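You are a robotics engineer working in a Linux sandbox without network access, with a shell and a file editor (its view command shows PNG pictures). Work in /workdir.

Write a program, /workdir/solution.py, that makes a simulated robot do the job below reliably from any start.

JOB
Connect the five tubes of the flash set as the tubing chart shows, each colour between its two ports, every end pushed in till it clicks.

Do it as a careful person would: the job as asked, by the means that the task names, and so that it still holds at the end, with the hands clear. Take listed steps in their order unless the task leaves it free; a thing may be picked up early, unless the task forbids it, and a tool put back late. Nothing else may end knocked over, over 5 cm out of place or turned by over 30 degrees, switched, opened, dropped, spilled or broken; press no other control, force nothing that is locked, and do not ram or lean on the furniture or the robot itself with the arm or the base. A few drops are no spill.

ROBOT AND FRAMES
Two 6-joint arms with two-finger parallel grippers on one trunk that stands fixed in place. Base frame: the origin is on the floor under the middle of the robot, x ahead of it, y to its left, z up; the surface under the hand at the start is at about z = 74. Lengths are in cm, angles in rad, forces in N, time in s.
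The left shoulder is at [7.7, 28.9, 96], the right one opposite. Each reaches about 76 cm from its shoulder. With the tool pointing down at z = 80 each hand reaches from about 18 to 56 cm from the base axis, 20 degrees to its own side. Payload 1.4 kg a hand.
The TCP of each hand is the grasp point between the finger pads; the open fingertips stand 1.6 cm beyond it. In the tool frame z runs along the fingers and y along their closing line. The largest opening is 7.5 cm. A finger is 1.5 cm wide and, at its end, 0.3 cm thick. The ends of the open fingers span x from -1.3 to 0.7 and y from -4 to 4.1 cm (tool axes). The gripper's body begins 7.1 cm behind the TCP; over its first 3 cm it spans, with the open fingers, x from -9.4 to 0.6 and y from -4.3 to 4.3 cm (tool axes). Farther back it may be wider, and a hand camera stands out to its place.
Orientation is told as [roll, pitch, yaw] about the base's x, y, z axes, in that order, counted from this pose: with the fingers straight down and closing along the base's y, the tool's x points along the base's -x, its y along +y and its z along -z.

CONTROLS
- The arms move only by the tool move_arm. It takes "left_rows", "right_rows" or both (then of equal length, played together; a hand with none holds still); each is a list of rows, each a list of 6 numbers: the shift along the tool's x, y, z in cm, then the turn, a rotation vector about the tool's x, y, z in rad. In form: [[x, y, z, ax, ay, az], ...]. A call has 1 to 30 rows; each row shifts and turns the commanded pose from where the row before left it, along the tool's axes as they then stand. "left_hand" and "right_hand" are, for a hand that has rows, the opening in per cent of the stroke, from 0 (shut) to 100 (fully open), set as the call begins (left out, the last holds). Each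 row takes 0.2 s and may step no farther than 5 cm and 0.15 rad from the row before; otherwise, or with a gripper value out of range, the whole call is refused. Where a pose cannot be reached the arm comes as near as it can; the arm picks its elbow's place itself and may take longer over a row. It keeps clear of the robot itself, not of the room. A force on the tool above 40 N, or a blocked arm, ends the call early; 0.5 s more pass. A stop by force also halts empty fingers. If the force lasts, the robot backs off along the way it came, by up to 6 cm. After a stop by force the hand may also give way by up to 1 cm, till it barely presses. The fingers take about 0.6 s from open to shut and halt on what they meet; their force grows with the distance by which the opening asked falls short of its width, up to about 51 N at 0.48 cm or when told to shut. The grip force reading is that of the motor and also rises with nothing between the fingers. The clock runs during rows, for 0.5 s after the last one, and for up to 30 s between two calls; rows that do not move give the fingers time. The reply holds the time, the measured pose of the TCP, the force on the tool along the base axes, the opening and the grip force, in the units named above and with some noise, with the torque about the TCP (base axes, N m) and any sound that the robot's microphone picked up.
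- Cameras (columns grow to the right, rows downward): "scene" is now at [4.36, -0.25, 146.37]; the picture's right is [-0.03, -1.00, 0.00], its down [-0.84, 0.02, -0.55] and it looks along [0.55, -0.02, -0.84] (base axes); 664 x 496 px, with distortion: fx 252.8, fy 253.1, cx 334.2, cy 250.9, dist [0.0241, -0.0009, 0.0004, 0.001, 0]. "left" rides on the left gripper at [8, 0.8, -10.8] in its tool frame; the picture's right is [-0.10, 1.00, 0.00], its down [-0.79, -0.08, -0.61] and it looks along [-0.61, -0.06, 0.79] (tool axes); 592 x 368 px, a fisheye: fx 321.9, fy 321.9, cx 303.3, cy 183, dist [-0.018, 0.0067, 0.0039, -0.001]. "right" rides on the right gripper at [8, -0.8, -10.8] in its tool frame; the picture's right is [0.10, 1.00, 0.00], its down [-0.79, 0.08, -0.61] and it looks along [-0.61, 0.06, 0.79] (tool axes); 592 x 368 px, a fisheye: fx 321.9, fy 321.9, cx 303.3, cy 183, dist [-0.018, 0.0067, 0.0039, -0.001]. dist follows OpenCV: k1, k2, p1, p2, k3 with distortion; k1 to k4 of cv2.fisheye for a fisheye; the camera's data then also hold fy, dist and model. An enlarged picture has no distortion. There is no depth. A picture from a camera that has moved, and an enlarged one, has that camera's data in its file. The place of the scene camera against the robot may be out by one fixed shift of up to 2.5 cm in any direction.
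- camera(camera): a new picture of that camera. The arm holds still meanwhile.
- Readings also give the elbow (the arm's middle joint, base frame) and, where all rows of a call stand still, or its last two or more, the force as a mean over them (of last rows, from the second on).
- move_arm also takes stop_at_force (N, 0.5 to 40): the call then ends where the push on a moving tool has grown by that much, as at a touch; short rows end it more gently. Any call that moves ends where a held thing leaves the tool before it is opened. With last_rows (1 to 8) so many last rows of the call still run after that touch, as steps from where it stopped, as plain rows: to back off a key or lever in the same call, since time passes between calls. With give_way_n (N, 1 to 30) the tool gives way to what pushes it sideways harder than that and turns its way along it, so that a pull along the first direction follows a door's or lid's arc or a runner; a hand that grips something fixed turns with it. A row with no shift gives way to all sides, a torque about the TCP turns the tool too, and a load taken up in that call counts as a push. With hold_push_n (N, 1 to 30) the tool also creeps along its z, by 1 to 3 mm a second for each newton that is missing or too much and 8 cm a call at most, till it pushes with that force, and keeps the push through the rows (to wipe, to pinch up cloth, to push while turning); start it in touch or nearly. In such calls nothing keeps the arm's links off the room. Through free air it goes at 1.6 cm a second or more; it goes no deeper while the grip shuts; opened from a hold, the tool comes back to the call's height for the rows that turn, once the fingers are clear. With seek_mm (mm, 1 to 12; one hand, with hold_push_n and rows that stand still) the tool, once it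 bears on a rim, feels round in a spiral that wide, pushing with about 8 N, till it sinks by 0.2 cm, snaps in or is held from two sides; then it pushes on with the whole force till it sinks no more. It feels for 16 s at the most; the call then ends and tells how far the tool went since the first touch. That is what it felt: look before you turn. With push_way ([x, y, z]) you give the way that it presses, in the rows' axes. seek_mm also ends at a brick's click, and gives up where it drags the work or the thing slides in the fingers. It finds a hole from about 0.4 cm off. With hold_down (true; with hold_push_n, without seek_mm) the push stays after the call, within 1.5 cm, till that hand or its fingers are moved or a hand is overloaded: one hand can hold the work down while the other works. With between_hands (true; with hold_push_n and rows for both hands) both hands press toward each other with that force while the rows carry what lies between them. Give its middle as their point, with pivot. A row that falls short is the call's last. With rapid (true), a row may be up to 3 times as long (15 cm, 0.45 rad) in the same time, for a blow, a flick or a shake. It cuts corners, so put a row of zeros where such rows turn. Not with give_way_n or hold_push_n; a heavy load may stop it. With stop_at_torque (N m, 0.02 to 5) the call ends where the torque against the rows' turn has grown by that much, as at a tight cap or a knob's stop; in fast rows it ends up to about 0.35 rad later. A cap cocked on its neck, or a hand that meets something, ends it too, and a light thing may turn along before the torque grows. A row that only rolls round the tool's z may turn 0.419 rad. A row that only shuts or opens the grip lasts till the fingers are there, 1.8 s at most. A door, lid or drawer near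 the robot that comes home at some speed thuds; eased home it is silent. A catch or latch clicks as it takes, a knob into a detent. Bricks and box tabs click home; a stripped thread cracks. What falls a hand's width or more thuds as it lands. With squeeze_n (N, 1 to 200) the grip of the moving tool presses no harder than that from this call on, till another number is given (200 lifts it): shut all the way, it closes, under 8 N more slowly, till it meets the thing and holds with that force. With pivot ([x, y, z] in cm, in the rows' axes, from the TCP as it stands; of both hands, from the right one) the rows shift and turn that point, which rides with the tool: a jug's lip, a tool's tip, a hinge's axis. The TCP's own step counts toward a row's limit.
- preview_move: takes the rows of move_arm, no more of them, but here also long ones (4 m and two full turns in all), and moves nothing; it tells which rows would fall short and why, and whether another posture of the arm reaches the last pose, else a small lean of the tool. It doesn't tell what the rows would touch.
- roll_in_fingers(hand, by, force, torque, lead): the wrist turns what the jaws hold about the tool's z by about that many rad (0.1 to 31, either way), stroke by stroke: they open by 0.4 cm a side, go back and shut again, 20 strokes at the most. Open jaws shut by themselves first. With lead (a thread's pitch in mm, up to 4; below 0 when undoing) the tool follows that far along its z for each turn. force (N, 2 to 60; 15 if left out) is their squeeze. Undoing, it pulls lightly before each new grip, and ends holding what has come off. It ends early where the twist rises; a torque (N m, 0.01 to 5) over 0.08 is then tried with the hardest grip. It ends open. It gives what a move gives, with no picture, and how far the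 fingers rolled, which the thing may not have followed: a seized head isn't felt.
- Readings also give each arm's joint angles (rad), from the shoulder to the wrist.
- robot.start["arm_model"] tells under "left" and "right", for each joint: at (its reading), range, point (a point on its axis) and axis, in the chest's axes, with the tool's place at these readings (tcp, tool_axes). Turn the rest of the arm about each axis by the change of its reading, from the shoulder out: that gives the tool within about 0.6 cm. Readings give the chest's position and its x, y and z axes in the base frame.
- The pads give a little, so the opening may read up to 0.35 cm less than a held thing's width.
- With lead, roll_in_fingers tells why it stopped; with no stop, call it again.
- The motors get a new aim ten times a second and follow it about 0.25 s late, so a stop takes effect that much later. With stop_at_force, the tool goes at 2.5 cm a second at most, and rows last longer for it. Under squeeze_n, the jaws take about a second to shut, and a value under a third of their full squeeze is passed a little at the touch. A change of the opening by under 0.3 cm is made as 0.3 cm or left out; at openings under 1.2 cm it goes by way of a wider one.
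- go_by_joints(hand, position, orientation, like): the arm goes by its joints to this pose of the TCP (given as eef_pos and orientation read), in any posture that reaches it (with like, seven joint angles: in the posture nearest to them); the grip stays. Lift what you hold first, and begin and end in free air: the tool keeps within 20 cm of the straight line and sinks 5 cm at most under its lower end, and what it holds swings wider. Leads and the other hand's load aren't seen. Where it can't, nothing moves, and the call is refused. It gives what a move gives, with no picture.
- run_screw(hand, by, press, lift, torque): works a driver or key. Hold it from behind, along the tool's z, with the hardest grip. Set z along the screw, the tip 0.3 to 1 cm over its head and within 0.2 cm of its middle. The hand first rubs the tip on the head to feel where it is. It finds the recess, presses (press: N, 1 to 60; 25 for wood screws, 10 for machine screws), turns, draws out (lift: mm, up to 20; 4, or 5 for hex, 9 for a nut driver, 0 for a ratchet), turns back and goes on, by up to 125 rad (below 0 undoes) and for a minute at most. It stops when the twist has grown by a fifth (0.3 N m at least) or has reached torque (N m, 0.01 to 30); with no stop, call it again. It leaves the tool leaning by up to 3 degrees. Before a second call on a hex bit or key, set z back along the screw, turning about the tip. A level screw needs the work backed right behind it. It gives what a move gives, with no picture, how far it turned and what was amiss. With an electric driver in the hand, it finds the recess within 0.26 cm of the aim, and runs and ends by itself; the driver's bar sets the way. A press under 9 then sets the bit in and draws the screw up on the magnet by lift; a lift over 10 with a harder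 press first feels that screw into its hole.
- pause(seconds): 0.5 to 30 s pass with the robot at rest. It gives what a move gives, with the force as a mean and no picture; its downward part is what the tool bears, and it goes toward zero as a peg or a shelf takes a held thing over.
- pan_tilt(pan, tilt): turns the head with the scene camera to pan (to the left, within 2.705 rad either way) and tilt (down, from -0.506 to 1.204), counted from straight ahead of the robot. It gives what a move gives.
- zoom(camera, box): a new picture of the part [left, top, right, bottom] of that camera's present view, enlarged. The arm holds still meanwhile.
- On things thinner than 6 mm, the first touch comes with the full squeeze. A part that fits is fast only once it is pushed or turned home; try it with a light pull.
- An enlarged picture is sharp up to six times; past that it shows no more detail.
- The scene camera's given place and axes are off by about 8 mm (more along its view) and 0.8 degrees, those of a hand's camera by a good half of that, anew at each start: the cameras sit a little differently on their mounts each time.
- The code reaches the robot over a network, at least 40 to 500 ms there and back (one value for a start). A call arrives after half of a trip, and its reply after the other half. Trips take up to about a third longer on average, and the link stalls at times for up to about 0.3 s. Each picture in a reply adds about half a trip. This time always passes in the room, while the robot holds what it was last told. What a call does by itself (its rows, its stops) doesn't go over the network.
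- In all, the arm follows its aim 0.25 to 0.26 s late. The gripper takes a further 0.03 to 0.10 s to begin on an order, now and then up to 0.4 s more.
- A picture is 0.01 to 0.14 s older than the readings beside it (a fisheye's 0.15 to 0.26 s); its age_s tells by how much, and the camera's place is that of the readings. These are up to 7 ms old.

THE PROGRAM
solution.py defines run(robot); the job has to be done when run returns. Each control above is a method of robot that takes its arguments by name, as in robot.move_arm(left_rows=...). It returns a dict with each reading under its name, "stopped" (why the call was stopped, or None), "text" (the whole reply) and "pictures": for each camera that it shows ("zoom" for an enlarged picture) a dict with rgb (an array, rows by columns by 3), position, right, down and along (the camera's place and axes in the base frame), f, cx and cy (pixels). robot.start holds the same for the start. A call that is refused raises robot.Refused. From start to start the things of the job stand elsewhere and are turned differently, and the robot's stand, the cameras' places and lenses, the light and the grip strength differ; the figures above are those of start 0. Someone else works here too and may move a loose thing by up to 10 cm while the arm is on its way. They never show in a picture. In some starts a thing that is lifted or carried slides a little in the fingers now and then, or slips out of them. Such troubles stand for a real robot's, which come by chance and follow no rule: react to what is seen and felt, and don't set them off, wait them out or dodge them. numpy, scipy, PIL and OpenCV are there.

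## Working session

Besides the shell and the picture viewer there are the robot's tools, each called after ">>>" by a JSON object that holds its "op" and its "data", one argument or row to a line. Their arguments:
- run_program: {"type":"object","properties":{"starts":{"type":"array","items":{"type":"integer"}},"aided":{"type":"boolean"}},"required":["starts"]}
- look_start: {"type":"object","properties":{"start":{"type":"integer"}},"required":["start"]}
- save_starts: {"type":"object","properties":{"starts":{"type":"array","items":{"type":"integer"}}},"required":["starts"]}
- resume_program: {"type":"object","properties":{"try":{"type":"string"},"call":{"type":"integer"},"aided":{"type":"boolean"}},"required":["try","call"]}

Start 0 reads:
time_s: 0.0
left_eef_pos: [31.51, 11.33, 99.2]
left_orientation: [0.0, -0.005, -0.002]
left_contact_force: [0.2, 0.7, 0.9]
left_torque: [-0.01, 0.03, 0.01]
left_finger_gap: 7.49
left_grip_force: 0.1
left_joint angles: [0.559, 0.309, 0.0, 1.419, 1.41, 1.573, 0.557]
left_elbow: [14.51, 24.72, 121.19]
right_eef_pos: [29.51, -15.57, 99.23]
right_orientation: [0.003, 0.002, 0.004]
right_contact_force: [0.2, -0.6, 1.1]
right_torque: [0.02, 0.01, -0.01]
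right_finger_gap: 7.49
right_grip_force: 0.1
right_joint angles: [0.476, 0.161, 0.0, 1.602, 1.377, 1.567, 0.473]
right_elbow: [11.49, -27.11, 122.1]
chest position: [-0.01, -0.0, 96.0]
chest axes: [[1.0, -0.0002, 0.0], [0.0002, 1.0, 0.0], [0.0, 0.0, 1.0]]
head pan, tilt: [-0.028, 0.991]
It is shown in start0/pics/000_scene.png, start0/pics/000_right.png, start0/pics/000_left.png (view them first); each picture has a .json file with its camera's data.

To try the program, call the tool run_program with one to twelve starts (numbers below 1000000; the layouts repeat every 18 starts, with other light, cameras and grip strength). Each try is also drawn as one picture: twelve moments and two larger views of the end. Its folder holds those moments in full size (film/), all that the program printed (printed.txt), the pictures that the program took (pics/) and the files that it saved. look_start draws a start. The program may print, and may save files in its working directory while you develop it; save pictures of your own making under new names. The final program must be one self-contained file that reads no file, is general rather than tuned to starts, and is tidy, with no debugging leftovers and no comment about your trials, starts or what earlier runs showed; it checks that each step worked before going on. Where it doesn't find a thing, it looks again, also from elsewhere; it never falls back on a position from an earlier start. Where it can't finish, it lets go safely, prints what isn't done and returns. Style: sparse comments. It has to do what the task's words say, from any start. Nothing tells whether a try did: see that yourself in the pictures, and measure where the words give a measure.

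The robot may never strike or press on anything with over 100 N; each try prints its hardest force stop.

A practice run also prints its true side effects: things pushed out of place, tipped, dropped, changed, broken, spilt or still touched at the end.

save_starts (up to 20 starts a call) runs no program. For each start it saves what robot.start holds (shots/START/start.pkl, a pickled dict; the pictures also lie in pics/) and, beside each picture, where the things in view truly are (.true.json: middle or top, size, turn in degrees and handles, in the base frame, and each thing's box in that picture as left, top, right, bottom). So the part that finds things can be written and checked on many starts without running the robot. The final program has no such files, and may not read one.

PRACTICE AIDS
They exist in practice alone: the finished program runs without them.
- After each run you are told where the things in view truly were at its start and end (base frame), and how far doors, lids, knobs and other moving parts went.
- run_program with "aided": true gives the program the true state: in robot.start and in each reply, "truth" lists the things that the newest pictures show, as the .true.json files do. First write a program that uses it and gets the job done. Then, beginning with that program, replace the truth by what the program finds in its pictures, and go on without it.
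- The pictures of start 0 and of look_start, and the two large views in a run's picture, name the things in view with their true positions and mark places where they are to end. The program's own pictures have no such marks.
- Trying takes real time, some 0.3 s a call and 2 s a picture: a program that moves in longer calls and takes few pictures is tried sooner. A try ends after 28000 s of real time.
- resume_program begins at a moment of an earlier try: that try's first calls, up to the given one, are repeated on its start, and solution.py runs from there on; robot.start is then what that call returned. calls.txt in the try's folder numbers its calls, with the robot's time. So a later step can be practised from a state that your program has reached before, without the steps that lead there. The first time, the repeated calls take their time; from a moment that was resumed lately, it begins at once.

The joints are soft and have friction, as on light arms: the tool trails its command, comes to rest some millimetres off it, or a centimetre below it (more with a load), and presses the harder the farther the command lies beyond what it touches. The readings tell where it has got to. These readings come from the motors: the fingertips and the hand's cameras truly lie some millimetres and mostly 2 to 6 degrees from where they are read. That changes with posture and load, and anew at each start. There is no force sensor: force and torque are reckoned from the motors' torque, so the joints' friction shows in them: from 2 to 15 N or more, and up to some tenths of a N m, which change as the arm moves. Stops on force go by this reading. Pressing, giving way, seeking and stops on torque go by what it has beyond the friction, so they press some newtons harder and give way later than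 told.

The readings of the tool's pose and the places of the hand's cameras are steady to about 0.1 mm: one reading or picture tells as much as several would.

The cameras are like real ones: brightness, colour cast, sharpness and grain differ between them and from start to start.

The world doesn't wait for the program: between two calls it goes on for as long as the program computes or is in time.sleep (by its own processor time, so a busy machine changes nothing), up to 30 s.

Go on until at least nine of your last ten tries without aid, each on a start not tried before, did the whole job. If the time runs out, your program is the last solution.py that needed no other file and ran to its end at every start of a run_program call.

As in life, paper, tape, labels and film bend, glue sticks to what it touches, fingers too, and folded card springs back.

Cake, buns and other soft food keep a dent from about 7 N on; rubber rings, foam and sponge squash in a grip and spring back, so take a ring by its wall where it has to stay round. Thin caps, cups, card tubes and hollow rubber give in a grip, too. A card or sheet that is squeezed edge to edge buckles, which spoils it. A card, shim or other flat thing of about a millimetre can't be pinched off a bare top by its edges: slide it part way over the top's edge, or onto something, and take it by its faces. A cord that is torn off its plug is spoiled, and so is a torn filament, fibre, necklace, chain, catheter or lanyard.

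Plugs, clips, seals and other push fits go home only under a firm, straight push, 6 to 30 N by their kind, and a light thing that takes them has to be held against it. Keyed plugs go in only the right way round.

```bash
cd /workdir; ls -laR . | head -50; cat start0/pics/*.json; nproc; free -g; python3 -c "import cv2, scipy, numpy; print(cv2.__version__, scipy.__version__, numpy.__version__)"; pip list 2>/dev/null
```

```text
.:
total 16
drwxr-xr-x  4 agent agent 4096 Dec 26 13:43 .
drwxr-xr-x 22 root  root  4096 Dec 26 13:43 ..
drwxr-xr-x  2 agent agent 4096 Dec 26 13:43 pics
drwxr-xr-x  3 agent agent 4096 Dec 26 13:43 start0

./pics:
total 8
drwxr-xr-x 2 agent agent 4096 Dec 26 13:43 .
drwxr-xr-x 4 agent agent 4096 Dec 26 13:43 ..

./start0:
total 12
drwxr-xr-x 3 agent agent 4096 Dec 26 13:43 .
drwxr-xr-x 4 agent agent 4096 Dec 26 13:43 ..
drwxr-xr-x 2 agent agent 4096 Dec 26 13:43 pics

./start0/pics:
total 1060
drwxr-xr-x 2 agent agent   4096 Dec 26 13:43 .
drwxr-xr-x 3 agent agent   4096 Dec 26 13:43 ..
-rw-r--r-- 1 agent agent    272 Jan  1  1970 000_left.json
-rw-r--r-- 1 agent agent 367037 Jan  1  1970 000_left.png
-rw-r--r-- 1 agent agent    271 Jan  1  1970 000_right.json
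-rw-r--r-- 1 agent agent 303066 Jan  1  1970 000_right.png
-rw-r--r-- 1 agent agent    273 Jan  1  1970 000_scene.json
-rw-r--r-- 1 agent agent 391108 Jan  1  1970 000_scene.png
{"position": [23.53, 12.09, 109.97], "right": [0.0989, 0.9951, -0.0004], "down": [0.7842, -0.0777, 0.6157], "along": [0.6126, -0.0612, -0.788], "f": 321.9, "cx": 303.3, "cy": 183.0, "fy": 321.9, "dist": [-0.018, 0.0067, 0.0039, -0.001], "model": "fisheye", "age_s": 0.175}{"position": [21.54, -16.43, 110.03], "right": [-0.1011, 0.9949, 0.0024], "down": [0.7877, 0.0786, 0.611], "along": [0.6076, 0.0637, -0.7916], "f": 321.9, "cx": 303.3, "cy": 183.0, "fy": 321.9, "dist": [-0.018, 0.0067, 0.0039, -0.001], "model": "fisheye", "age_s": 0.194}{"position": [4.36, -0.25, 146.37], "right": [-0.0279, -0.9996, 0.0], "down": [-0.8363, 0.0233, -0.5478], "along": [0.5476, -0.0153, -0.8366], "f": 252.8, "cx": 334.2, "cy": 250.9, "fy": 253.1, "dist": [0.0241, -0.0009, 0.0004, 0.001, 0], "model": "radial", "age_s": 0.133}2
               total        used        free      shared  buff/cache   available
Mem:               3           0           3           0           0           3
Swap:              0           0           0
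4.12.0 1.16.1 2.3.5
```

View /workdir/start0/pics/000_scene.png

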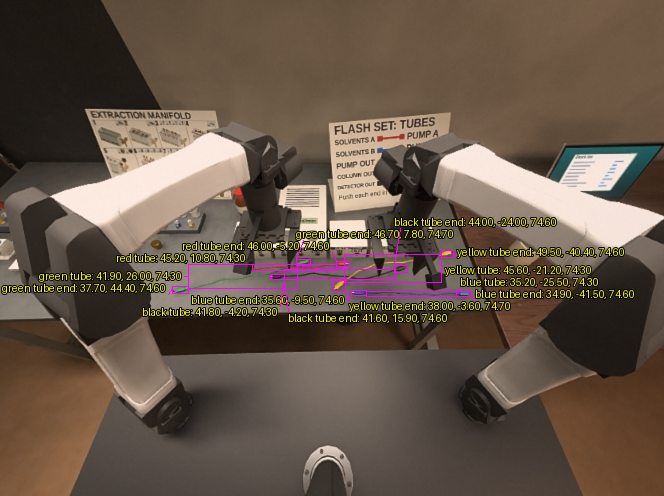

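View /workdir/start0/pics/000_right.png

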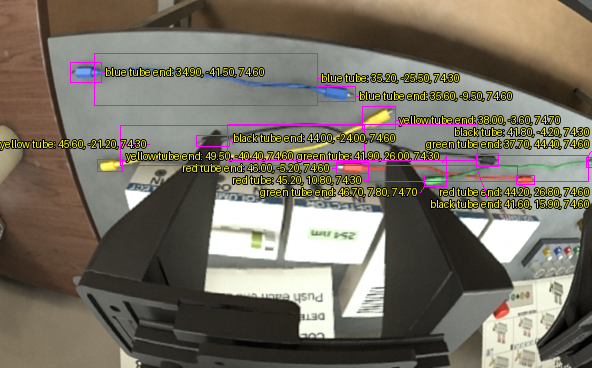

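View /workdir/start0/pics/000_left.png

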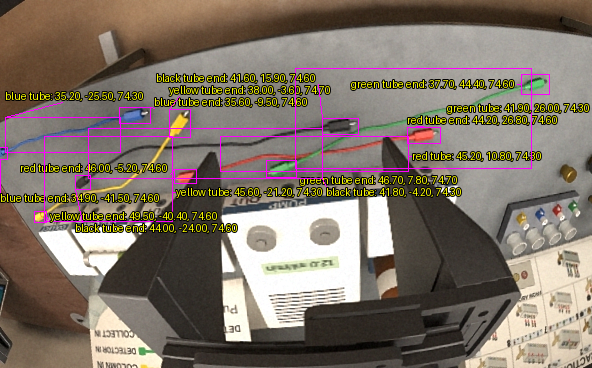

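>>> {"op": "save_starts", "data": {
  "starts": [0,1,2,3,4,5,6,7,8,9,10,11,12,13,14,15,16,17]
}}

```text
shots/0: start.pkl, pics/000_scene.true.json, pics/000_right.true.json, pics/000_left.true.json
shots/1: start.pkl, pics/000_scene.true.json, pics/000_right.true.json, pics/000_left.true.json
shots/2: start.pkl, pics/000_scene.true.json, pics/000_right.true.json, pics/000_left.true.json
shots/3: start.pkl, pics/000_scene.true.json, pics/000_right.true.json, pics/000_left.true.json
shots/4: start.pkl, pics/000_scene.true.json, pics/000_right.true.json, pics/000_left.true.json
shots/5: start.pkl, pics/000_scene.true.json, pics/000_right.true.json, pics/000_left.true.json
shots/6: start.pkl, pics/000_scene.true.json, pics/000_right.true.json, pics/000_left.true.json
shots/7: start.pkl, pics/000_scene.true.json, pics/000_right.true.json, pics/000_left.true.json
shots/8: start.pkl, pics/000_scene.true.json, pics/000_right.true.json, pics/000_left.true.json
shots/9: start.pkl, pics/000_scene.true.json, pics/000_right.true.json, pics/000_left.true.json
shots/10: start.pkl, pics/000_scene.true.json, pics/000_right.true.json, pics/000_left.true.json
shots/11: start.pkl, pics/000_scene.true.json, pics/000_right.true.json, pics/000_left.true.json
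shots/12: start.pkl, pics/000_scene.true.json, pics/000_right.true.json, pics/000_left.true.json
shots/13: start.pkl, pics/000_scene.true.json, pics/000_right.true.json, pics/000_left.true.json
shots/14: start.pkl, pics/000_scene.true.json, pics/000_right.true.json, pics/000_left.true.json
shots/15: start.pkl, pics/000_scene.true.json, pics/000_right.true.json, pics/000_left.true.json
shots/16: start.pkl, pics/000_scene.true.json, pics/000_right.true.json, pics/000_left.true.json
shots/17: start.pkl, pics/000_scene.true.json, pics/000_right.true.json, pics/000_left.true.json
```

```bash
cd /workdir; ls shots/0 shots/0/pics; cat shots/0/pics/000_scene.true.json; echo; python3 -c "
import pickle
d=pickle.load(open('shots/0/start.pkl','rb'))
for k,v in d.items():
    if k=='pictures':
        for c,p in v.items():
            print(c,{a:(b.shape if a=='rgb' else b) for a,b in p.items()})
    else: print(k,repr(v))
"
```

```text
shots/0:
pics
start.pkl

shots/0/pics:
000_left.json
000_left.png
000_left.true.json
000_right.json
000_right.png
000_right.true.json
000_scene.json
000_scene.png
000_scene.true.json
{"time_s": 0.0, "things": [{"name": "red tube", "centre": [45.2, 10.8, 74.3], "corners": [[45.9, -3.0, 74.6], [44.4, 24.7, 74.6], [44.4, 24.7, 74.6], [45.9, -3.0, 74.6]], "top_z": 74.6, "box": [252, 264, 336, 270]}, {"name": "red tube end", "centre": [44.2, 26.8, 74.6], "size": [1.3, 1.5, 4.5], "yaw": -175.0, "tilt": 90, "foot_top_z": [74.0, 75.3]}, {"name": "red tube end", "centre": [46.0, -5.2, 74.6], "size": [1.3, 1.5, 4.5], "yaw": -180.0, "tilt": 90, "foot_top_z": [74.0, 75.3], "box": [336, 261, 349, 266]}, {"name": "blue tube", "centre": [35.2, -25.5, 74.3], "corners": [[35.6, -11.7, 74.6], [35.6, -11.7, 74.6], [34.9, -39.4, 74.6], [34.9, -39.4, 74.6]], "top_z": 74.6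, "box": [366, 291, 456, 296]}, {"name": "blue tube end", "centre": [35.6, -9.5, 74.6], "size": [1.3, 1.5, 4.5], "yaw": 179.0, "tilt": 90, "foot_top_z": [74.0, 75.3], "box": [351, 290, 366, 295]}, {"name": "blue tube end", "centre": [34.9, -41.5, 74.6], "size": [1.3, 1.5, 4.5], "yaw": 179.0, "tilt": 90, "foot_top_z": [74.0, 75.3], "box": [456, 291, 471, 296]}, {"name": "yellow tube", "centre": [45.6, -21.2, 74.3], "corners": [[49.0, -38.3, 74.6], [39.4, -5.2, 74.8], [39.4, -5.2, 74.8], [49.0, -38.3, 74.6]], "top_z": 74.8, "box": [344, 254, 441, 282]}, {"name": "yellow tube end", "centre": [38.0, -3.6, 74.7], "size": [1.3, 1.5, 4.5], "yaw": -51.0, "tilt": 88, "foot_top_z": [74.0, 75.4], "box": [333, 280, 345, 291]}, {"name": "yellow tube end", "centre": [49.5, -40.4, 74.6], "size": [1.3, 1.5, 4.5], "yaw": -169.0, "tilt": 90, "foot_top_z": [74.0, 75.3], "box": [441, 250, 453, 257]}, {"name": "green tube", "centre": [41.9, 26.0, 74.3], "corners": [[46.1, 9.8, 74.8], [38.2, 42.4, 74.6], [38.2, 42.4, 74.6], [46.1, 9.8, 74.8]], "top_z": 74.8, "box": [188, 264, 297, 288]}, {"name": "green tube end", "centre": [37.7, 44.4, 74.6], "size": [1.3, 1.5, 4.5], "yaw": -167.0, "tilt": 90, "foot_top_z": [74.0, 75.3], "box": [172, 286, 188, 293]}, {"name": "green tube end", "centre": [46.7, 7.8, 74.7], "size": [1.3, 1.5, 4.5], "yaw": -73.0, "tilt": 88, "foot_top_z": [74.0, 75.4], "box": [296, 259, 310, 265]}, {"name": "black tube", "centre": [41.8, -4.2, 74.3], "corners": [[43.3, -22.0, 74.6], [41.8, 13.8, 74.6], [41.8, 13.8, 74.6], [43.3, -22.0, 74.6]], "top_z": 74.6, "box": [284, 269, 395, 279]}, {"name": "black tube end", "centre": [41.6, 15.9, 74.6], "size": [1.3, 1.5, 4.5], "yaw": -174.0, "tilt": 90, "foot_top_z": [74.0, 75.3], "box": [270, 274, 284, 279]}, {"name": "black tube end",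 "centre": [44.0, -24.0, 74.6], "size": [1.3, 1.5, 4.5], "yaw": -161.0, "tilt": 90, "foot_top_z": [74.0, 75.3], "box": [394, 265, 407, 272]}]}
stopped None
text 'time_s: 0.0\nleft_eef_pos: [31.51, 11.33, 99.2]\nleft_orientation: [0.0, -0.005, -0.002]\nleft_contact_force: [0.2, 0.7, 0.9]\nleft_torque: [-0.01, 0.03, 0.01]\nleft_finger_gap: 7.49\nleft_grip_force: 0.1\nleft_joint angles: [0.559, 0.309, 0.0, 1.419, 1.41, 1.573, 0.557]\nleft_elbow: [14.51, 24.72, 121.19]\nright_eef_pos: [29.51, -15.57, 99.23]\nright_orientation: [0.003, 0.002, 0.004]\nright_contact_force: [0.2, -0.6, 1.1]\nright_torque: [0.02, 0.01, -0.01]\nright_finger_gap: 7.49\nright_grip_force: 0.1\nright_joint angles: [0.476, 0.161, 0.0, 1.602, 1.377, 1.567, 0.473]\nright_elbow: [11.49, -27.11, 122.1]\nchest position: [-0.01, -0.0, 96.0]\nchest axes: [[1.0, -0.0002, 0.0], [0.0002, 1.0, 0.0], [0.0, 0.0, 1.0]]\nhead pan, tilt: [-0.028, 0.991]'
time_s 0.0
left_eef_pos [31.51, 11.33, 99.2]
left_orientation [0.0, -0.005, -0.002]
left_contact_force [0.2, 0.7, 0.9]
left_torque [-0.01, 0.03, 0.01]
left_finger_gap 7.49
left_grip_force 0.1
left_joint angles [0.559, 0.309, 0.0, 1.419, 1.41, 1.573, 0.557]
left_elbow [14.51, 24.72, 121.19]
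right_eef_pos [29.51, -15.57, 99.23]
right_orientation [0.003, 0.002, 0.004]
right_contact_force [0.2, -0.6, 1.1]
right_torque [0.02, 0.01, -0.01]
right_finger_gap 7.49
right_grip_force 0.1
right_joint angles [0.476, 0.161, 0.0, 1.602, 1.377, 1.567, 0.473]
right_elbow [11.49, -27.11, 122.1]
chest position [-0.01, -0.0, 96.0]
chest axes [[1.0, -0.0002, 0.0], [0.0002, 1.0, 0.0], [0.0, 0.0, 1.0]]
head pan, tilt [-0.028, 0.991]
scene {'position': array([  4.36,  -0.25, 146.37]), 'right': array([-0.0279, -0.9996,  0.    ]), 'down': array([-0.8363,  0.0233, -0.5478]), 'along': array([ 0.5476, -0.0153, -0.8366]), 'f': 252.8, 'cx': 334.2, 'cy': 250.9, 'fy': 253.1, 'dist': array([ 0.0241, -0.0009,  0.0004,  0.001 ,  0.    ]), 'model': 'radial', 'age_s': 0.133, 'rgb': (496, 664, 3)}
right {'position': array([ 21.54, -16.43, 110.03]), 'right': array([-0.1011,  0.9949,  0.0024]), 'down': array([0.7877, 0.0786, 0.611 ]), 'along': array([ 0.6076,  0.0637, -0.7916]), 'f': 321.9, 'cx': 303.3, 'cy': 183.0, 'fy': 321.9, 'dist': array([-0.018 ,  0.0067,  0.0039, -0.001 ]), 'model': 'fisheye', 'age_s': 0.194, 'rgb': (368, 592, 3)}
left {'position': array([ 23.53,  12.09, 109.97]), 'right': array([ 9.890e-02,  9.951e-01, -4.000e-04]), 'down': array([ 0.7842, -0.0777,  0.6157]), 'along': array([ 0.6126, -0.0612, -0.788 ]), 'f': 321.9, 'cx': 303.3, 'cy': 183.0, 'fy': 321.9, 'dist': array([-0.018 ,  0.0067,  0.0039, -0.001 ]), 'model': 'fisheye', 'age_s': 0.175, 'rgb': (368, 592, 3)}
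arm_model {'left': {'at': [0.55885, 0.30892, 0.0, 1.41843, 1.4104, 1.57341, 0.55711], 'range': [[-2.58309, 3.01942], [-1.53589, 2.05949], [0.0, 0.0], [0.03491, 3.05433], [-1.53589, 1.53589], [0.03491, 3.10669], [-2.05949, 2.05949]], 'point': [[6.0, 30.0, -4.09], [7.69, 28.94, 0.0], [7.69, 28.94, 0.0], [14.5, 24.68, 25.15], [35.81, 11.35, 27.26], [39.18, 9.24, 19.87], [35.85, 11.34, 16.33]], 'axis': [[0.0, 0.0, -1.0], [0.5303, 0.8478, 0.0], [0.0, 0.0, 0.0], [0.5303, 0.8478, 0.0], [0.5303, 0.8478, 0.0], [0.8478, -0.5303, 0.0039], [-0.0047, -0.0001, 1.0]], 'slides': [False, False, False, False, False, False, False], 'tcp': [31.51, 11.35, 3.21], 'tool_axes': [[-1.0, 0.0019, -0.0047], [0.0019, 1.0, 0.0001], [0.0047, 0.0001, -1.0]]}, 'right': {'at': [0.47595, 0.16092, 0.0, 1.60256, 1.37776, 1.56731, 0.47316], 'range': [[-2.58309, 3.01942], [-1.53589, 2.05949], [0.0, 0.0], [0.03491, 3.05433], [-1.53589, 1.53589], [0.03491, 3.10669], [-2.05949, 2.05949]], 'point': [[6.0, -30.0, -4.09], [7.78, -29.08, 0.0], [7.78, -29.08, 0.0], [11.54, -27.14, 26.06], [33.93, -15.6, 27.25], [37.45, -13.79, 19.85], [33.93, -15.59, 16.32]], 'axis': [[0.0, 0.0, 1.0], [-0.4582, 0.8888, 0.0], [0.0, 0.0, 0.0], [-0.4582, 0.8888, 0.0], [-0.4582, 0.8888, 0.0], [-0.8889, -0.4582, -0.0001], [-0.0015, 0.0032, -1.0]], 'slides': [False, False, False, False, False, False, False], 'tcp': [29.51, -15.56, 3.23], 'tool_axes': [[-1.0, -0.0029, 0.0015], [-0.0029, 1.0, 0.0032], [-0.0015, 0.0032, -1.0]]}}
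```

```bash
cd /workdir; mkdir -p tmp; python3 -c "
from PIL import Image
for g in range(2):
    W=Image.new('RGB',(3*660,3*420))
    for i in range(9):
        im=Image.open(f'shots/{g*9+i}/pics/000_scene.png').crop((110,80,550,360)).resize((660,420),Image.LANCZOS)
        W.paste(im,((i%3)*660,(i//3)*420))
    W.save(f'tmp/m{g}.png')
"
```

```text
(no output)
```

View /workdir/tmp/m0.png

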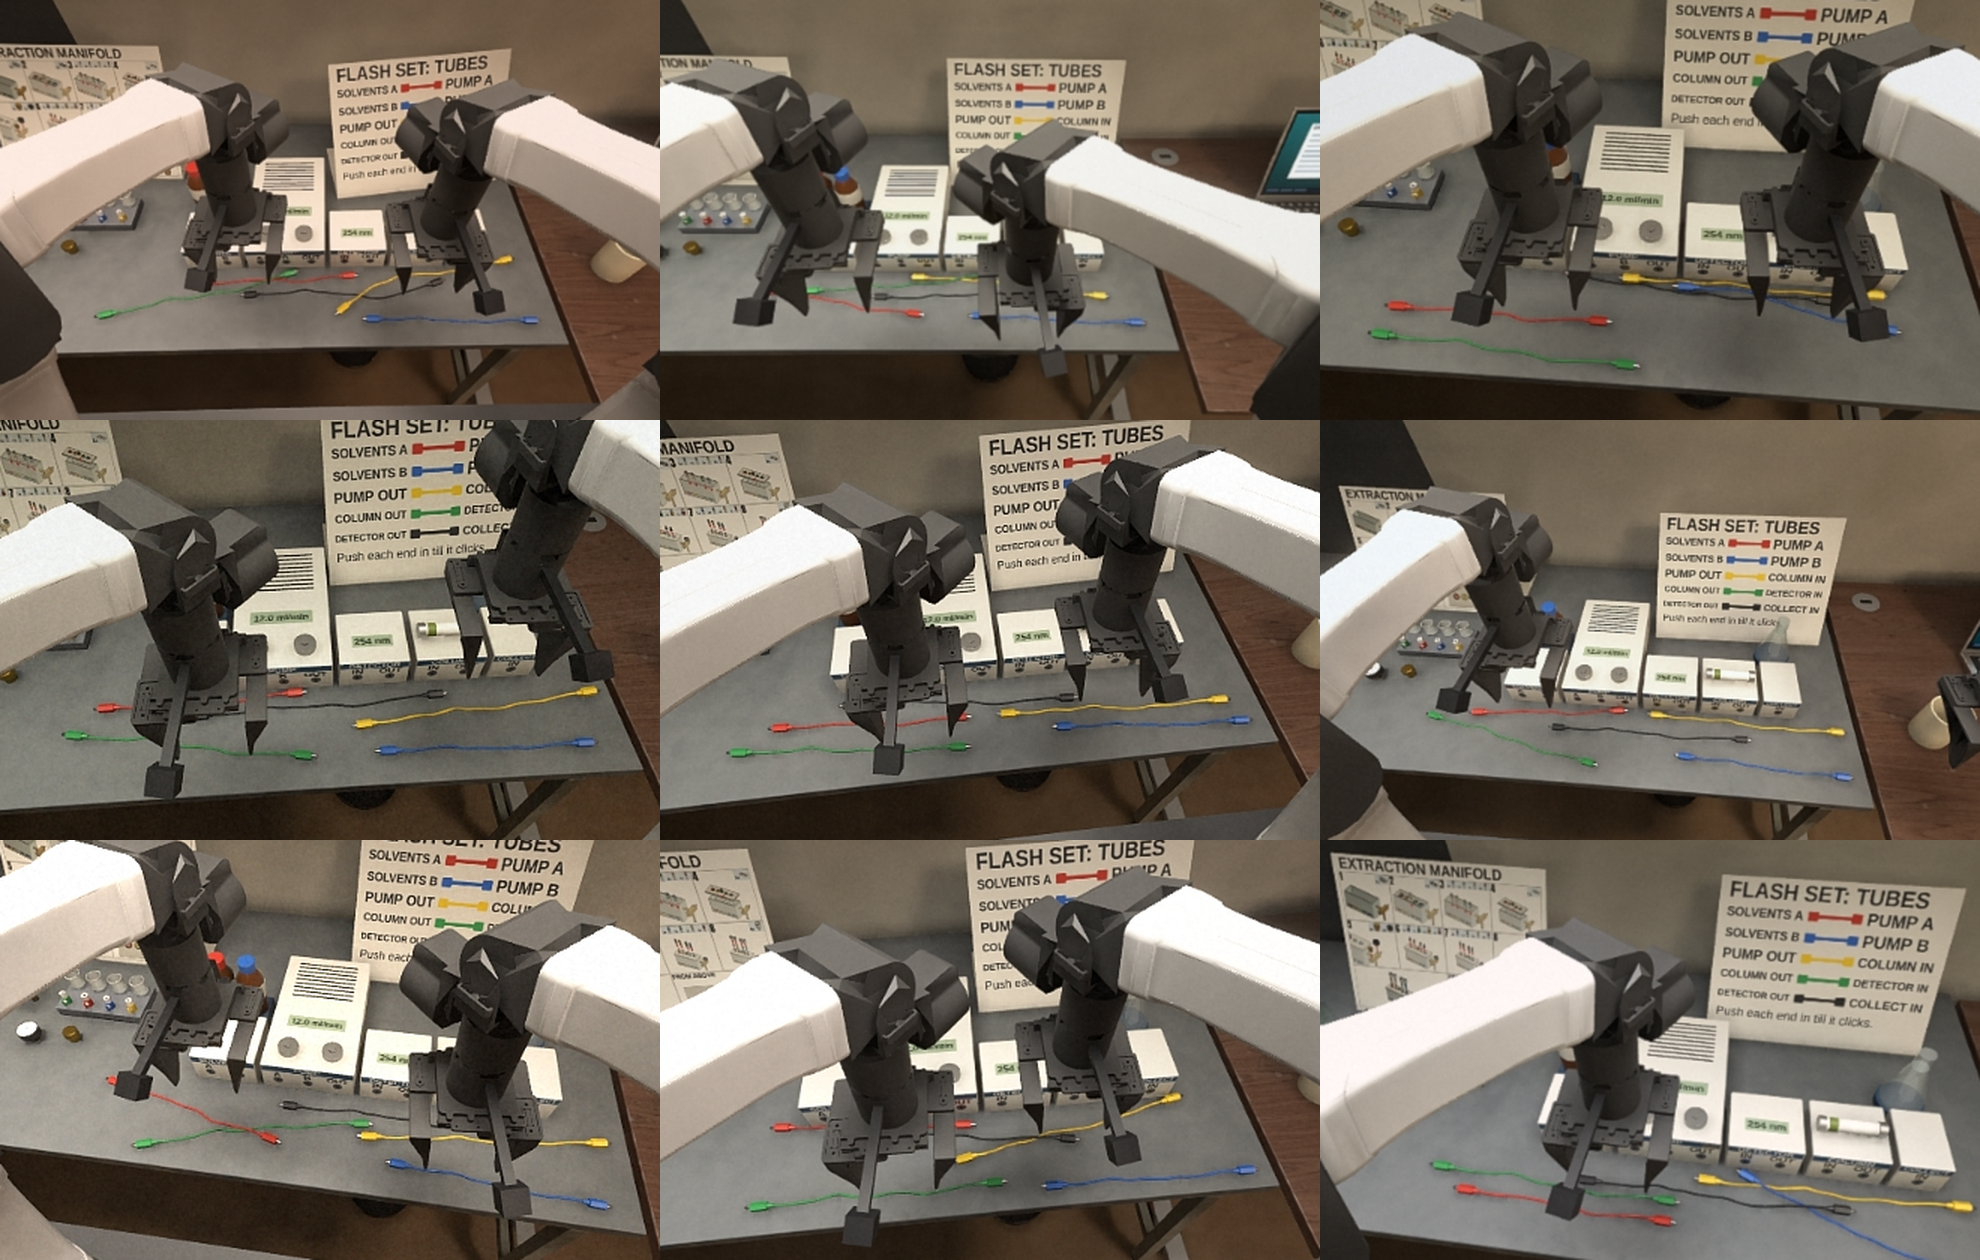

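View /workdir/tmp/m1.png

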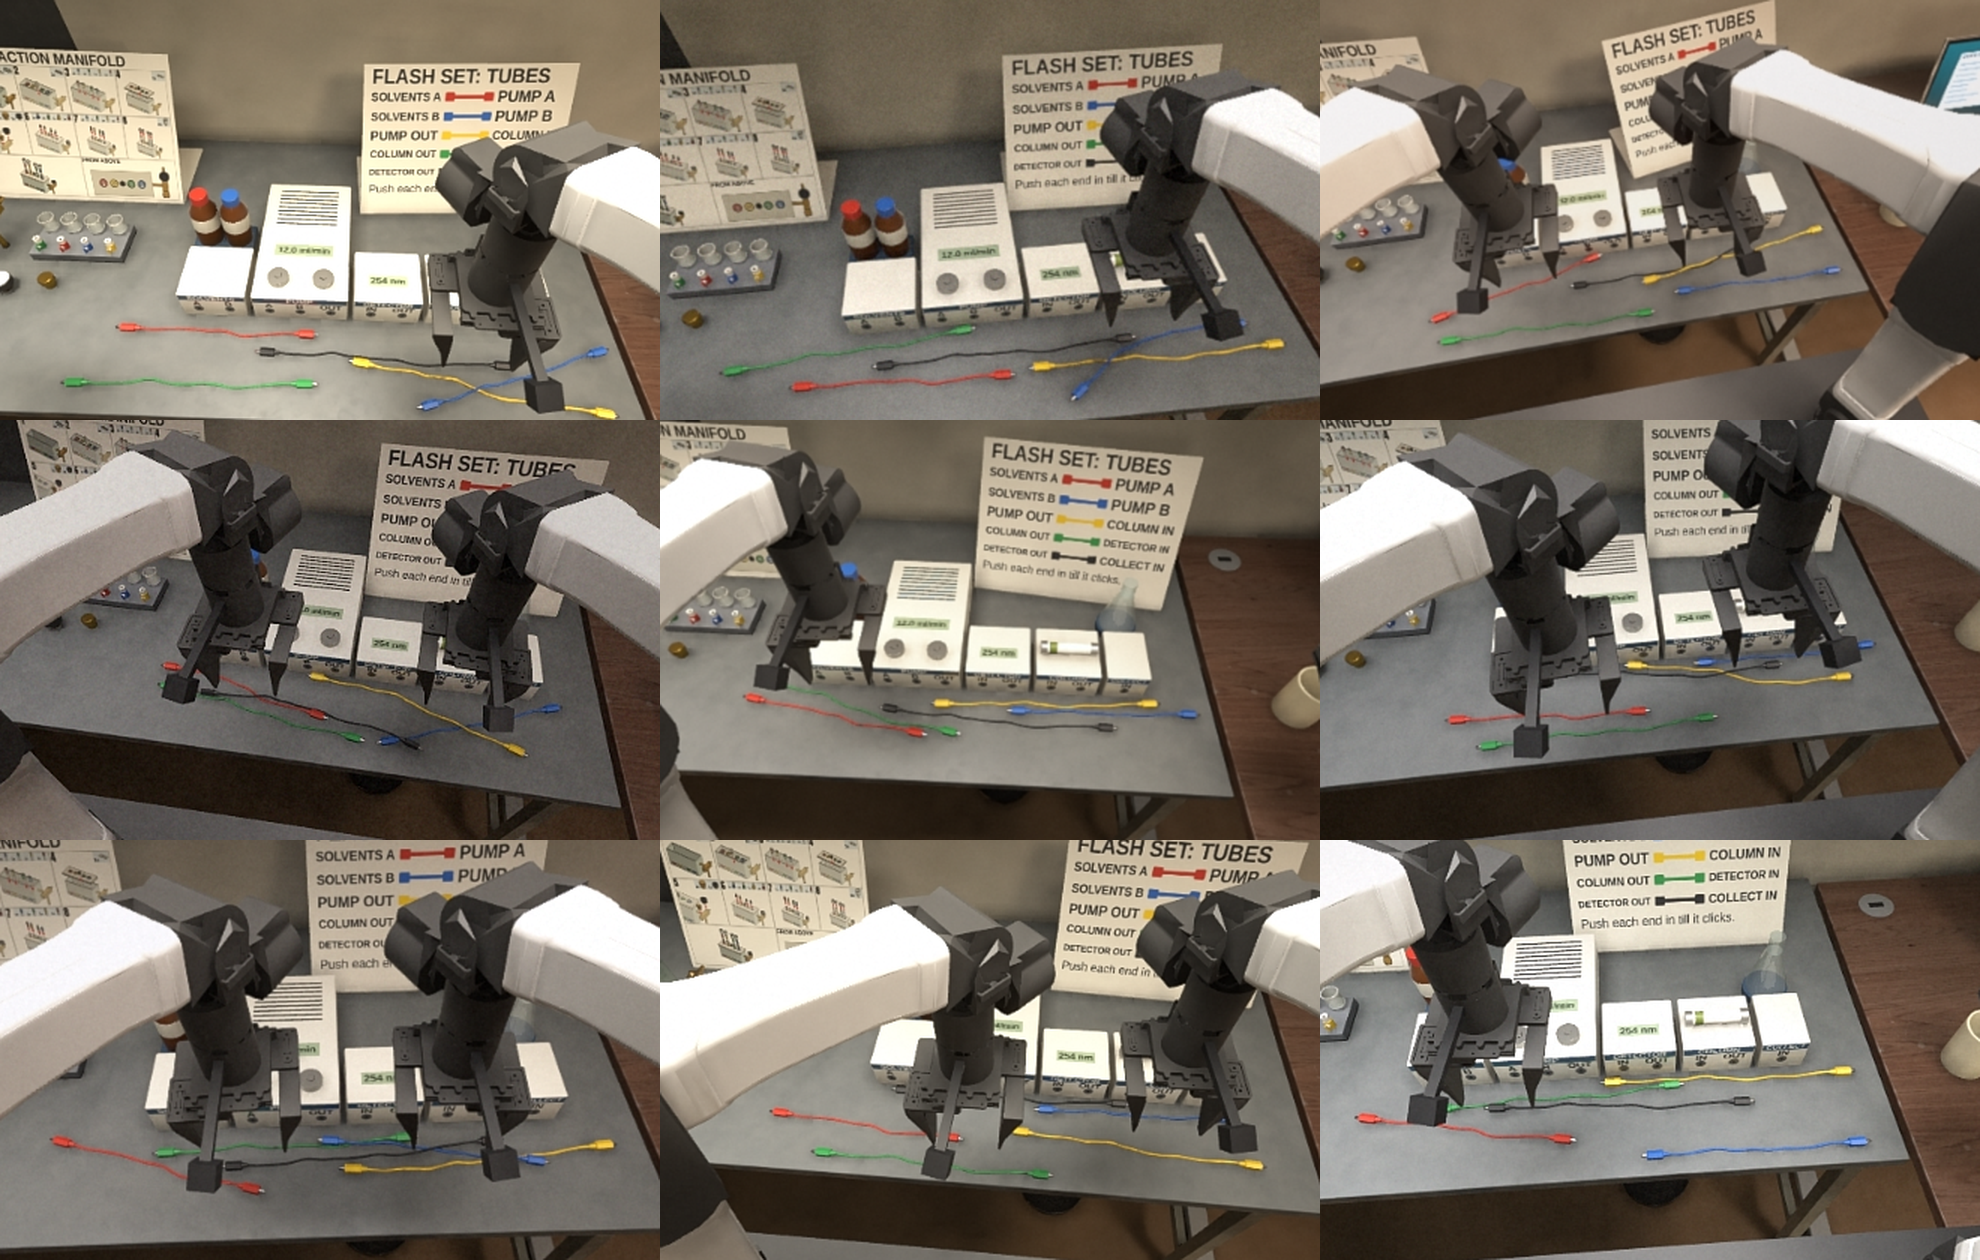

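```bash
cd /workdir; python3 -c "
import pickle, json
for s in range(18):
    d=pickle.load(open(f'shots/{s}/start.pkl','rb'))
    p=d['pictures']['scene']
    print(s,d['left_eef_pos'],d['left_orientation'],d['right_eef_pos'],d['right_orientation'],d['head pan, tilt'],p['position'],p['f'],p['rgb'].shape,d['pictures']['left']['f'],d['pictures']['left']['rgb'].shape,d['chest position'])
    t=json.load(open(f'shots/{s}/pics/000_scene.true.json'))
    print('   ',' '.join(f\"{x['name'][:3]}{x['centre']}{x['yaw']:.0f}\" for x in t['things'] if 'end' in x['name']), [x['name'] for x in t['things'] if 'tube' not in x['name']])
"
```

```text
0 [31.51, 11.33, 99.2] [0.0, -0.005, -0.002] [29.51, -15.57, 99.23] [0.003, 0.002, 0.004] [-0.028, 0.991] [  4.36  -0.25 146.37] 252.8 (496, 664, 3) 321.9 (368, 592, 3) [-0.01, -0.0, 96.0]
    red[44.2, 26.8, 74.6]-175 red[46.0, -5.2, 74.6]-180 blu[35.6, -9.5, 74.6]179 blu[34.9, -41.5, 74.6]179 yel[38.0, -3.6, 74.7]-51 yel[49.5, -40.4, 74.6]-169 gre[37.7, 44.4, 74.6]-167 gre[46.7, 7.8, 74.7]-73 bla[41.6, 15.9, 74.6]-174 bla[44.0, -24.0, 74.6]-161 []
1 [28.41, 17.52, 103.22] [-0.007, -0.002, -0.003] [26.52, -6.55, 99.23] [0.004, 0.0, 0.0] [0.019, 0.932] [  4.88   0.18 146.91] 258.0 (496, 664, 3) 321.9 (368, 592, 3) [-0.0, 0.01, 96.0]
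    red[48.1, 46.3, 74.6]169 red[42.6, 14.7, 74.6]169 blu[42.1, 1.4, 74.6]177 blu[40.7, -30.5, 74.6]178 yel[51.6, 14.9, 74.6]175 yel[46.9, -24.1, 74.6]170 gre[48.2, 37.2, 74.6]178 gre[52.3, -0.4, 74.7]-83 bla[46.6, 22.4, 74.6]169 bla[50.5, -17.8, 74.7]-83 []
2 [30.21, 14.23, 99.24] [-0.005, -0.002, -0.004] [31.06, -12.37, 99.25] [0.005, -0.002, 0.0] [0.077, 0.99] [  4.36   0.69 146.4 ] 334.8 (496, 664, 3) 321.9 (368, 592, 3) [0.01, 0.0, 96.01]
    red[40.0, 43.8, 74.6]179 red[39.6, 11.7, 74.6]179 blu[46.7, -1.5, 74.6]169 blu[41.3, -32.8, 74.6]159 yel[47.6, 7.5, 74.6]176 yel[47.2, -32.0, 74.6]175 gre[35.1, 44.5, 74.6]177 gre[32.8, 6.8, 74.6]176 bla[47.7, 16.7, 74.6]174 bla[45.7, -23.7, 74.7]-94 []
3 [26.04, 8.38, 99.21] [-0.004, 0.0, -0.002] [32.06, -23.0, 102.78] [0.004, 0.0, 0.003] [-0.065, 0.981] [  4.44  -0.59 146.46] 317.9 (496, 664, 3) 321.9 (368, 592, 3) [0.0, 0.02, 96.0]
    red[46.3, 33.7, 74.6]-179 red[47.3, 1.7, 74.6]-179 blu[35.4, -13.0, 74.6]179 blu[34.8, -45.0, 74.6]180 yel[40.4, -9.6, 74.6]-174 yel[44.2, -48.9, 74.6]-174 gre[41.5, 37.9, 74.6]171 gre[35.5, 0.5, 74.6]170 bla[43.8, 17.8, 74.6]-178 bla[45.4, -22.6, 74.6]-178 []
4 [26.52, 6.85, 99.22] [-0.002, -0.004, -0.003] [29.33, -16.08, 99.22] [0.008, -0.003, 0.0] [-0.119, 0.993] [  4.28  -1.06 146.35] 288.5 (496, 664, 3) 321.9 (368, 592, 3) [0.01, 0.0, 95.99]
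    red[42.3, 34.9, 74.6]176 red[40.7, 2.9, 74.6]177 blu[36.8, -15.6, 74.6]176 blu[34.5, -47.5, 74.6]176 yel[40.5, -6.0, 74.6]178 yel[39.0, -45.4, 74.6]178 gre[38.3, 41.1, 74.6]175 gre[35.0, 3.4, 74.6]174 bla[45.6, 22.9, 74.6]176 bla[42.6, -17.4, 74.6]175 []
5 [31.73, 23.5, 103.13] [-0.004, -0.002, -0.002] [29.08, -41.35, 98.85] [-0.005, 0.002, -0.004] [0.084, 0.93] [  4.87   0.8  146.94] 247.4 (496, 664, 3) 321.9 (368, 592, 3) [0.0, -0.02, 95.99]
    red[44.5, 46.4, 74.6]-176 red[47.3, 14.5, 74.6]-176 blu[37.3, -1.0, 74.6]177 blu[35.6, -32.9, 74.6]177 yel[46.8, 5.7, 74.6]179 yel[45.7, -33.7, 74.6]179 gre[42.8, 55.9, 74.6]167 gre[34.3, 19.0, 74.6]167 bla[42.0, 27.4, 74.6]-180 bla[42.3, -13.1, 74.6]-180 ['mug']
6 [32.58, 22.38, 99.24] [0.003, 0.0, -0.004] [26.11, -8.28, 99.18] [0.0, -0.004, 0.002] [0.141, 1.012] [  4.08   1.23 146.18] 297.2 (496, 664, 3) 321.9 (368, 592, 3) [0.0, -0.01, 95.99]
    red[44.9, 49.5, 74.6]170 red[37.4, 18.3, 74.7]-106 blu[35.9, -4.0, 74.6]176 blu[33.6, -35.9, 74.6]177 yel[40.3, 1.3, 74.6]-173 yel[44.7, -37.9, 74.6]-173 gre[33.4, 39.5, 74.6]-165 gre[42.6, 2.9, 74.6]-178 bla[44.5, 16.2, 74.6]-179 bla[45.0, -24.3, 74.6]180 []
7 [26.02, 8.5, 99.22] [0.0, -0.002, -0.004] [31.46, -11.33, 99.23] [-0.002, -0.002, 0.002] [-0.089, 1.005] [  4.19  -0.8  146.24] 301.2 (496, 664, 3) 321.9 (368, 592, 3) [-0.0, 0.01, 95.99]
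    red[48.6, 34.8, 74.6]174 red[46.1, 2.8, 74.6]174 blu[33.3, -11.2, 74.6]179 blu[32.9, -43.1, 74.6]180 yel[39.5, 3.1, 74.6]-172 yel[47.8, -35.4, 74.6]-170 gre[34.4, 36.2, 74.6]-179 gre[34.7, -1.7, 74.6]180 bla[45.8, 25.2, 74.6]165 bla[41.5, -15.0, 74.7]-99 []
8 [30.65, 13.12, 99.21] [-0.003, 0.002, -0.003] [25.71, -46.14, 101.86] [-0.011, -0.002, -0.001] [0.136, 0.894] [  5.11   1.34 147.28] 328.4 (496, 664, 3) 321.9 (368, 592, 3) [0.02, 0.0, 95.99]
    red[38.4, 39.9, 74.6]177 red[37.3, 7.8, 74.6]178 blu[46.9, -4.9, 74.7]-129 blu[35.1, -34.6, 74.6]155 yel[45.3, 1.6, 74.6]179 yel[46.2, -37.8, 74.6]-178 gre[42.0, 45.4, 74.6]178 gre[40.8, 7.6, 74.6]177 bla[42.6, 20.9, 74.6]-178 bla[43.0, -19.5, 74.7]-89 ['mug']
9 [26.04, 45.8, 99.1] [0.012, -0.002, 0.002] [30.08, -14.47, 99.21] [0.005, 0.0, 0.002] [0.037, 0.916] [  5.01   0.35 147.06] 295.6 (496, 664, 3) 321.9 (368, 592, 3) [0.02, 0.0, 95.99]
    red[45.2, 39.2, 74.6]179 red[45.1, 7.1, 74.6]179 blu[33.3, -13.6, 74.7]-73 blu[44.0, -43.8, 74.6]-172 yel[40.0, -2.5, 74.6]-179 yel[33.2, -41.3, 74.6]-180 gre[34.8, 44.6, 74.6]-178 gre[35.9, 6.8, 74.6]-179 bla[41.4, 13.7, 74.6]179 bla[40.6, -26.7, 74.6]178 ['bleed knob']
10 [29.46, 41.06, 99.01] [0.01, -0.002, 0.003] [33.27, -21.27, 99.22] [0.005, 0.0, 0.002] [-0.11, 0.904] [  5.06  -1.06 147.19] 312.5 (496, 664, 3) 321.9 (368, 592, 3) [0.0, -0.01, 95.99]
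    red[39.8, 26.7, 74.6]177 red[38.3, -5.3, 74.6]177 blu[34.2, -17.2, 74.7]-52 blu[43.5, -46.7, 74.6]171 yel[39.0, -11.8, 74.6]179 yel[39.0, -51.2, 74.6]-179 gre[43.8, 38.2, 74.6]-175 gre[47.2, 0.5, 74.6]-175 bla[42.0, 13.8, 74.6]-179 bla[42.7, -26.7, 74.6]-179 ['bleed knob']
11 [31.36, 11.21, 99.21] [-0.002, 0.003, -0.003] [29.6, -15.63, 99.21] [0.0, -0.004, 0.002] [-0.178, 1.019] [  3.96  -1.54 146.12] 251.0 (496, 664, 3) 321.9 (368, 592, 3) [0.01, 0.01, 96.0]
    red[39.0, 33.8, 74.6]-165 red[47.4, 2.9, 74.6]-165 blu[36.3, -14.9, 74.6]178 blu[35.4, -46.9, 74.6]179 yel[39.9, -8.4, 74.7]-85 yel[46.0, -47.4, 74.6]164 gre[33.8, 31.6, 74.6]179 gre[32.8, -6.2, 74.6]178 bla[41.3, 6.3, 74.6]167 bla[46.5, -33.4, 74.7]-70 []
12 [29.05, 16.44, 101.42] [-0.002, 0.002, -0.002] [31.55, -10.82, 99.24] [0.005, 0.002, 0.002] [0.157, 1.005] [  4.13   1.38 146.25] 284.5 (496, 664, 3) 321.9 (368, 592, 3) [0.0, 0.03, 96.01]
    red[45.8, 41.1, 74.6]178 red[39.2, 10.0, 74.6]167 blu[35.9, -3.6, 74.6]142 blu[47.1, -33.5, 74.6]-168 yel[47.5, 11.4, 74.6]176 yel[37.5, -26.4, 74.7]-120 gre[41.1, 40.1, 74.6]166 gre[35.6, 2.6, 74.6]170 bla[41.0, 31.9, 74.7]1 bla[35.8, -7.9, 74.9]177 []
13 [34.81, 23.46, 99.23] [0.002, -0.001, -0.002] [29.03, -41.3, 98.99] [-0.007, 0.002, -0.004] [0.045, 0.993] [  4.34   0.41 146.36] 289.1 (496, 664, 3) 321.9 (368, 592, 3) [0.0, -0.0, 96.01]
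    red[44.3, 49.0, 74.6]169 red[38.8, 17.4, 74.6]169 blu[44.2, -1.1, 74.6]-178 blu[45.1, -33.1, 74.6]-178 yel[45.0, 13.4, 74.6]-177 yel[47.0, -26.0, 74.6]-177 gre[48.5, 47.9, 74.6]167 gre[39.2, 11.3, 74.6]170 bla[43.5, 23.0, 74.6]169 bla[41.6, -17.4, 74.6]175 ['mug']
14 [25.87, 8.29, 101.43] [-0.007, 0.007, -0.004] [29.75, -15.21, 102.79] [0.003, 0.0, 0.002] [-0.126, 1.011] [  4.12  -1.1  146.2 ] 287.5 (496, 664, 3) 321.9 (368, 592, 3) [0.01, -0.02, 95.98]
    red[39.5, 31.8, 74.6]176 red[37.7, -0.2, 74.6]176 blu[46.8, -13.6, 74.6]175 blu[47.4, -45.6, 74.6]178 yel[47.5, -0.2, 74.6]172 yel[40.8, -38.8, 74.6]-178 gre[33.9, 25.9, 74.6]-178 gre[35.2, -11.9, 74.6]-179 bla[47.2, 13.8, 74.6]176 bla[44.8, -26.4, 74.7]-88 []
15 [31.55, 10.88, 99.24] [-0.002, 0.002, -0.002] [31.38, -11.46, 99.24] [0.0, -0.002, 0.004] [-0.009, 0.976] [ 4.5000e+00 -9.0000e-02  1.4651e+02] 342.4 (496, 664, 3) 321.9 (368, 592, 3) [-0.02, 0.0, 95.99]
    red[46.7, 44.4, 74.6]163 red[37.6, 13.7, 74.6]163 blu[45.4, 1.7, 74.7]-98 blu[40.9, -29.9, 74.7]-102 yel[40.4, -1.7, 74.6]176 yel[43.2, -41.0, 74.6]-177 gre[44.2, 27.6, 74.6]-179 gre[45.7, -10.2, 74.6]163 bla[41.5, 16.8, 74.6]162 bla[44.7, -23.6, 74.7]-87 []
16 [26.11, 8.21, 99.2] [0.0, -0.003, -0.004] [29.89, -14.86, 99.22] [0.005, -0.002, 0.002] [0.101, 0.993] [  4.3    0.91 146.36] 300.0 (496, 664, 3) 321.9 (368, 592, 3) [0.01, 0.0, 95.99]
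    red[40.5, 46.1, 74.6]175 red[38.0, 14.1, 74.6]175 blu[45.1, -2.3, 74.6]-179 blu[45.9, -34.2, 74.6]-178 yel[40.2, 2.0, 74.6]176 yel[37.1, -37.3, 74.6]176 gre[33.3, 36.0, 74.6]179 gre[32.4, -1.9, 74.6]178 bla[47.2, 24.8, 74.6]-180 bla[47.5, -15.7, 74.6]180 []
17 [30.42, 13.97, 99.22] [0.002, -0.003, -0.003] [27.61, -43.82, 99.26] [-0.009, -0.002, -0.005] [-0.066, 1.014] [  4.13  -0.58 146.16] 328.4 (496, 664, 3) 321.9 (368, 592, 3) [-0.0, -0.0, 96.01]
    red[42.9, 42.5, 74.6]169 red[37.0, 11.0, 74.6]169 blu[33.2, -3.3, 74.6]180 blu[33.2, -35.3, 74.6]-179 yel[47.1, 2.9, 74.6]180 yel[46.5, -36.6, 74.6]179 gre[43.9, 30.7, 74.6]-177 gre[45.9, -7.1, 74.6]-177 bla[43.5, 22.0, 74.6]178 bla[41.8, -18.4, 74.6]177 ['mug']
```

>>> {"op": "look_start", "data": {
  "start": 9
}}

```text
time_s: 0.0
left_eef_pos: [26.04, 45.8, 99.1]
left_orientation: [0.012, -0.002, 0.002]
left_contact_force: [-0.5, -0.7, 0.1]
left_torque: [0.04, 0.0, 0.01]
left_finger_gap: 7.5
left_grip_force: 0.0
left_joint angles: [-0.569, 0.065, 0.0, 1.714, 1.354, 1.58, -0.567]
left_elbow: [9.08, 32.01, 122.3]
right_eef_pos: [30.08, -14.47, 99.21]
right_orientation: [0.005, 0.0, 0.002]
right_contact_force: [-0.1, -0.2, -0.1]
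right_torque: [0.01, -0.01, 0.0]
right_finger_gap: 7.5
right_grip_force: 0.0
right_joint angles: [0.497, 0.197, 0.0, 1.559, 1.382, 1.566, 0.496]
right_elbow: [12.29, -26.6, 121.9]
chest position: [0.02, 0.0, 95.99]
chest axes: [[1.0, -0.0002, 0.0], [0.0002, 1.0, 0.0], [0.0, 0.0, 1.0]]
head pan, tilt: [0.037, 0.916]
pictures: runs/002_start9/pics/000_scene.png, runs/002_start9/pics/000_right.png, runs/002_start9/pics/000_left.png
```

View /workdir/runs/002_start9/pics/000_scene.png

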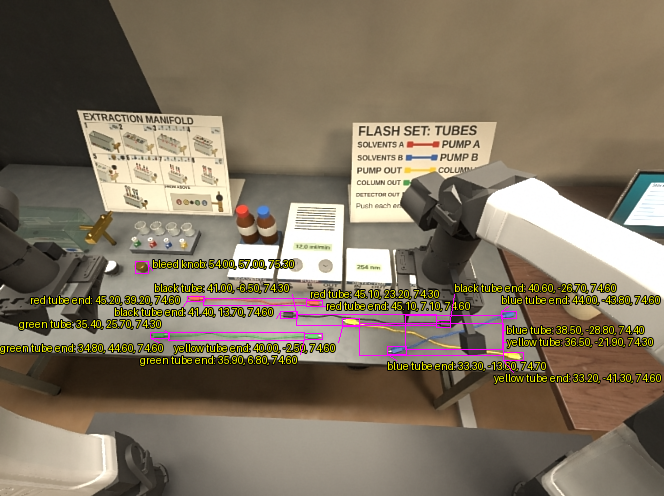

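```bash
cd /workdir; python3 -c "
from PIL import Image
W=Image.new('RGB',(3*592,3*368))
for i,(s,c) in enumerate([(0,'left'),(0,'right'),(3,'left'),(3,'right'),(9,'right'),(12,'left'),(12,'right'),(15,'left'),(15,'right')]):
    W.paste(Image.open(f'shots/{s}/pics/000_{c}.png'),((i%3)*592,(i//3)*368))
W.save('tmp/m0.png')
"
```

```text
(no output)
```

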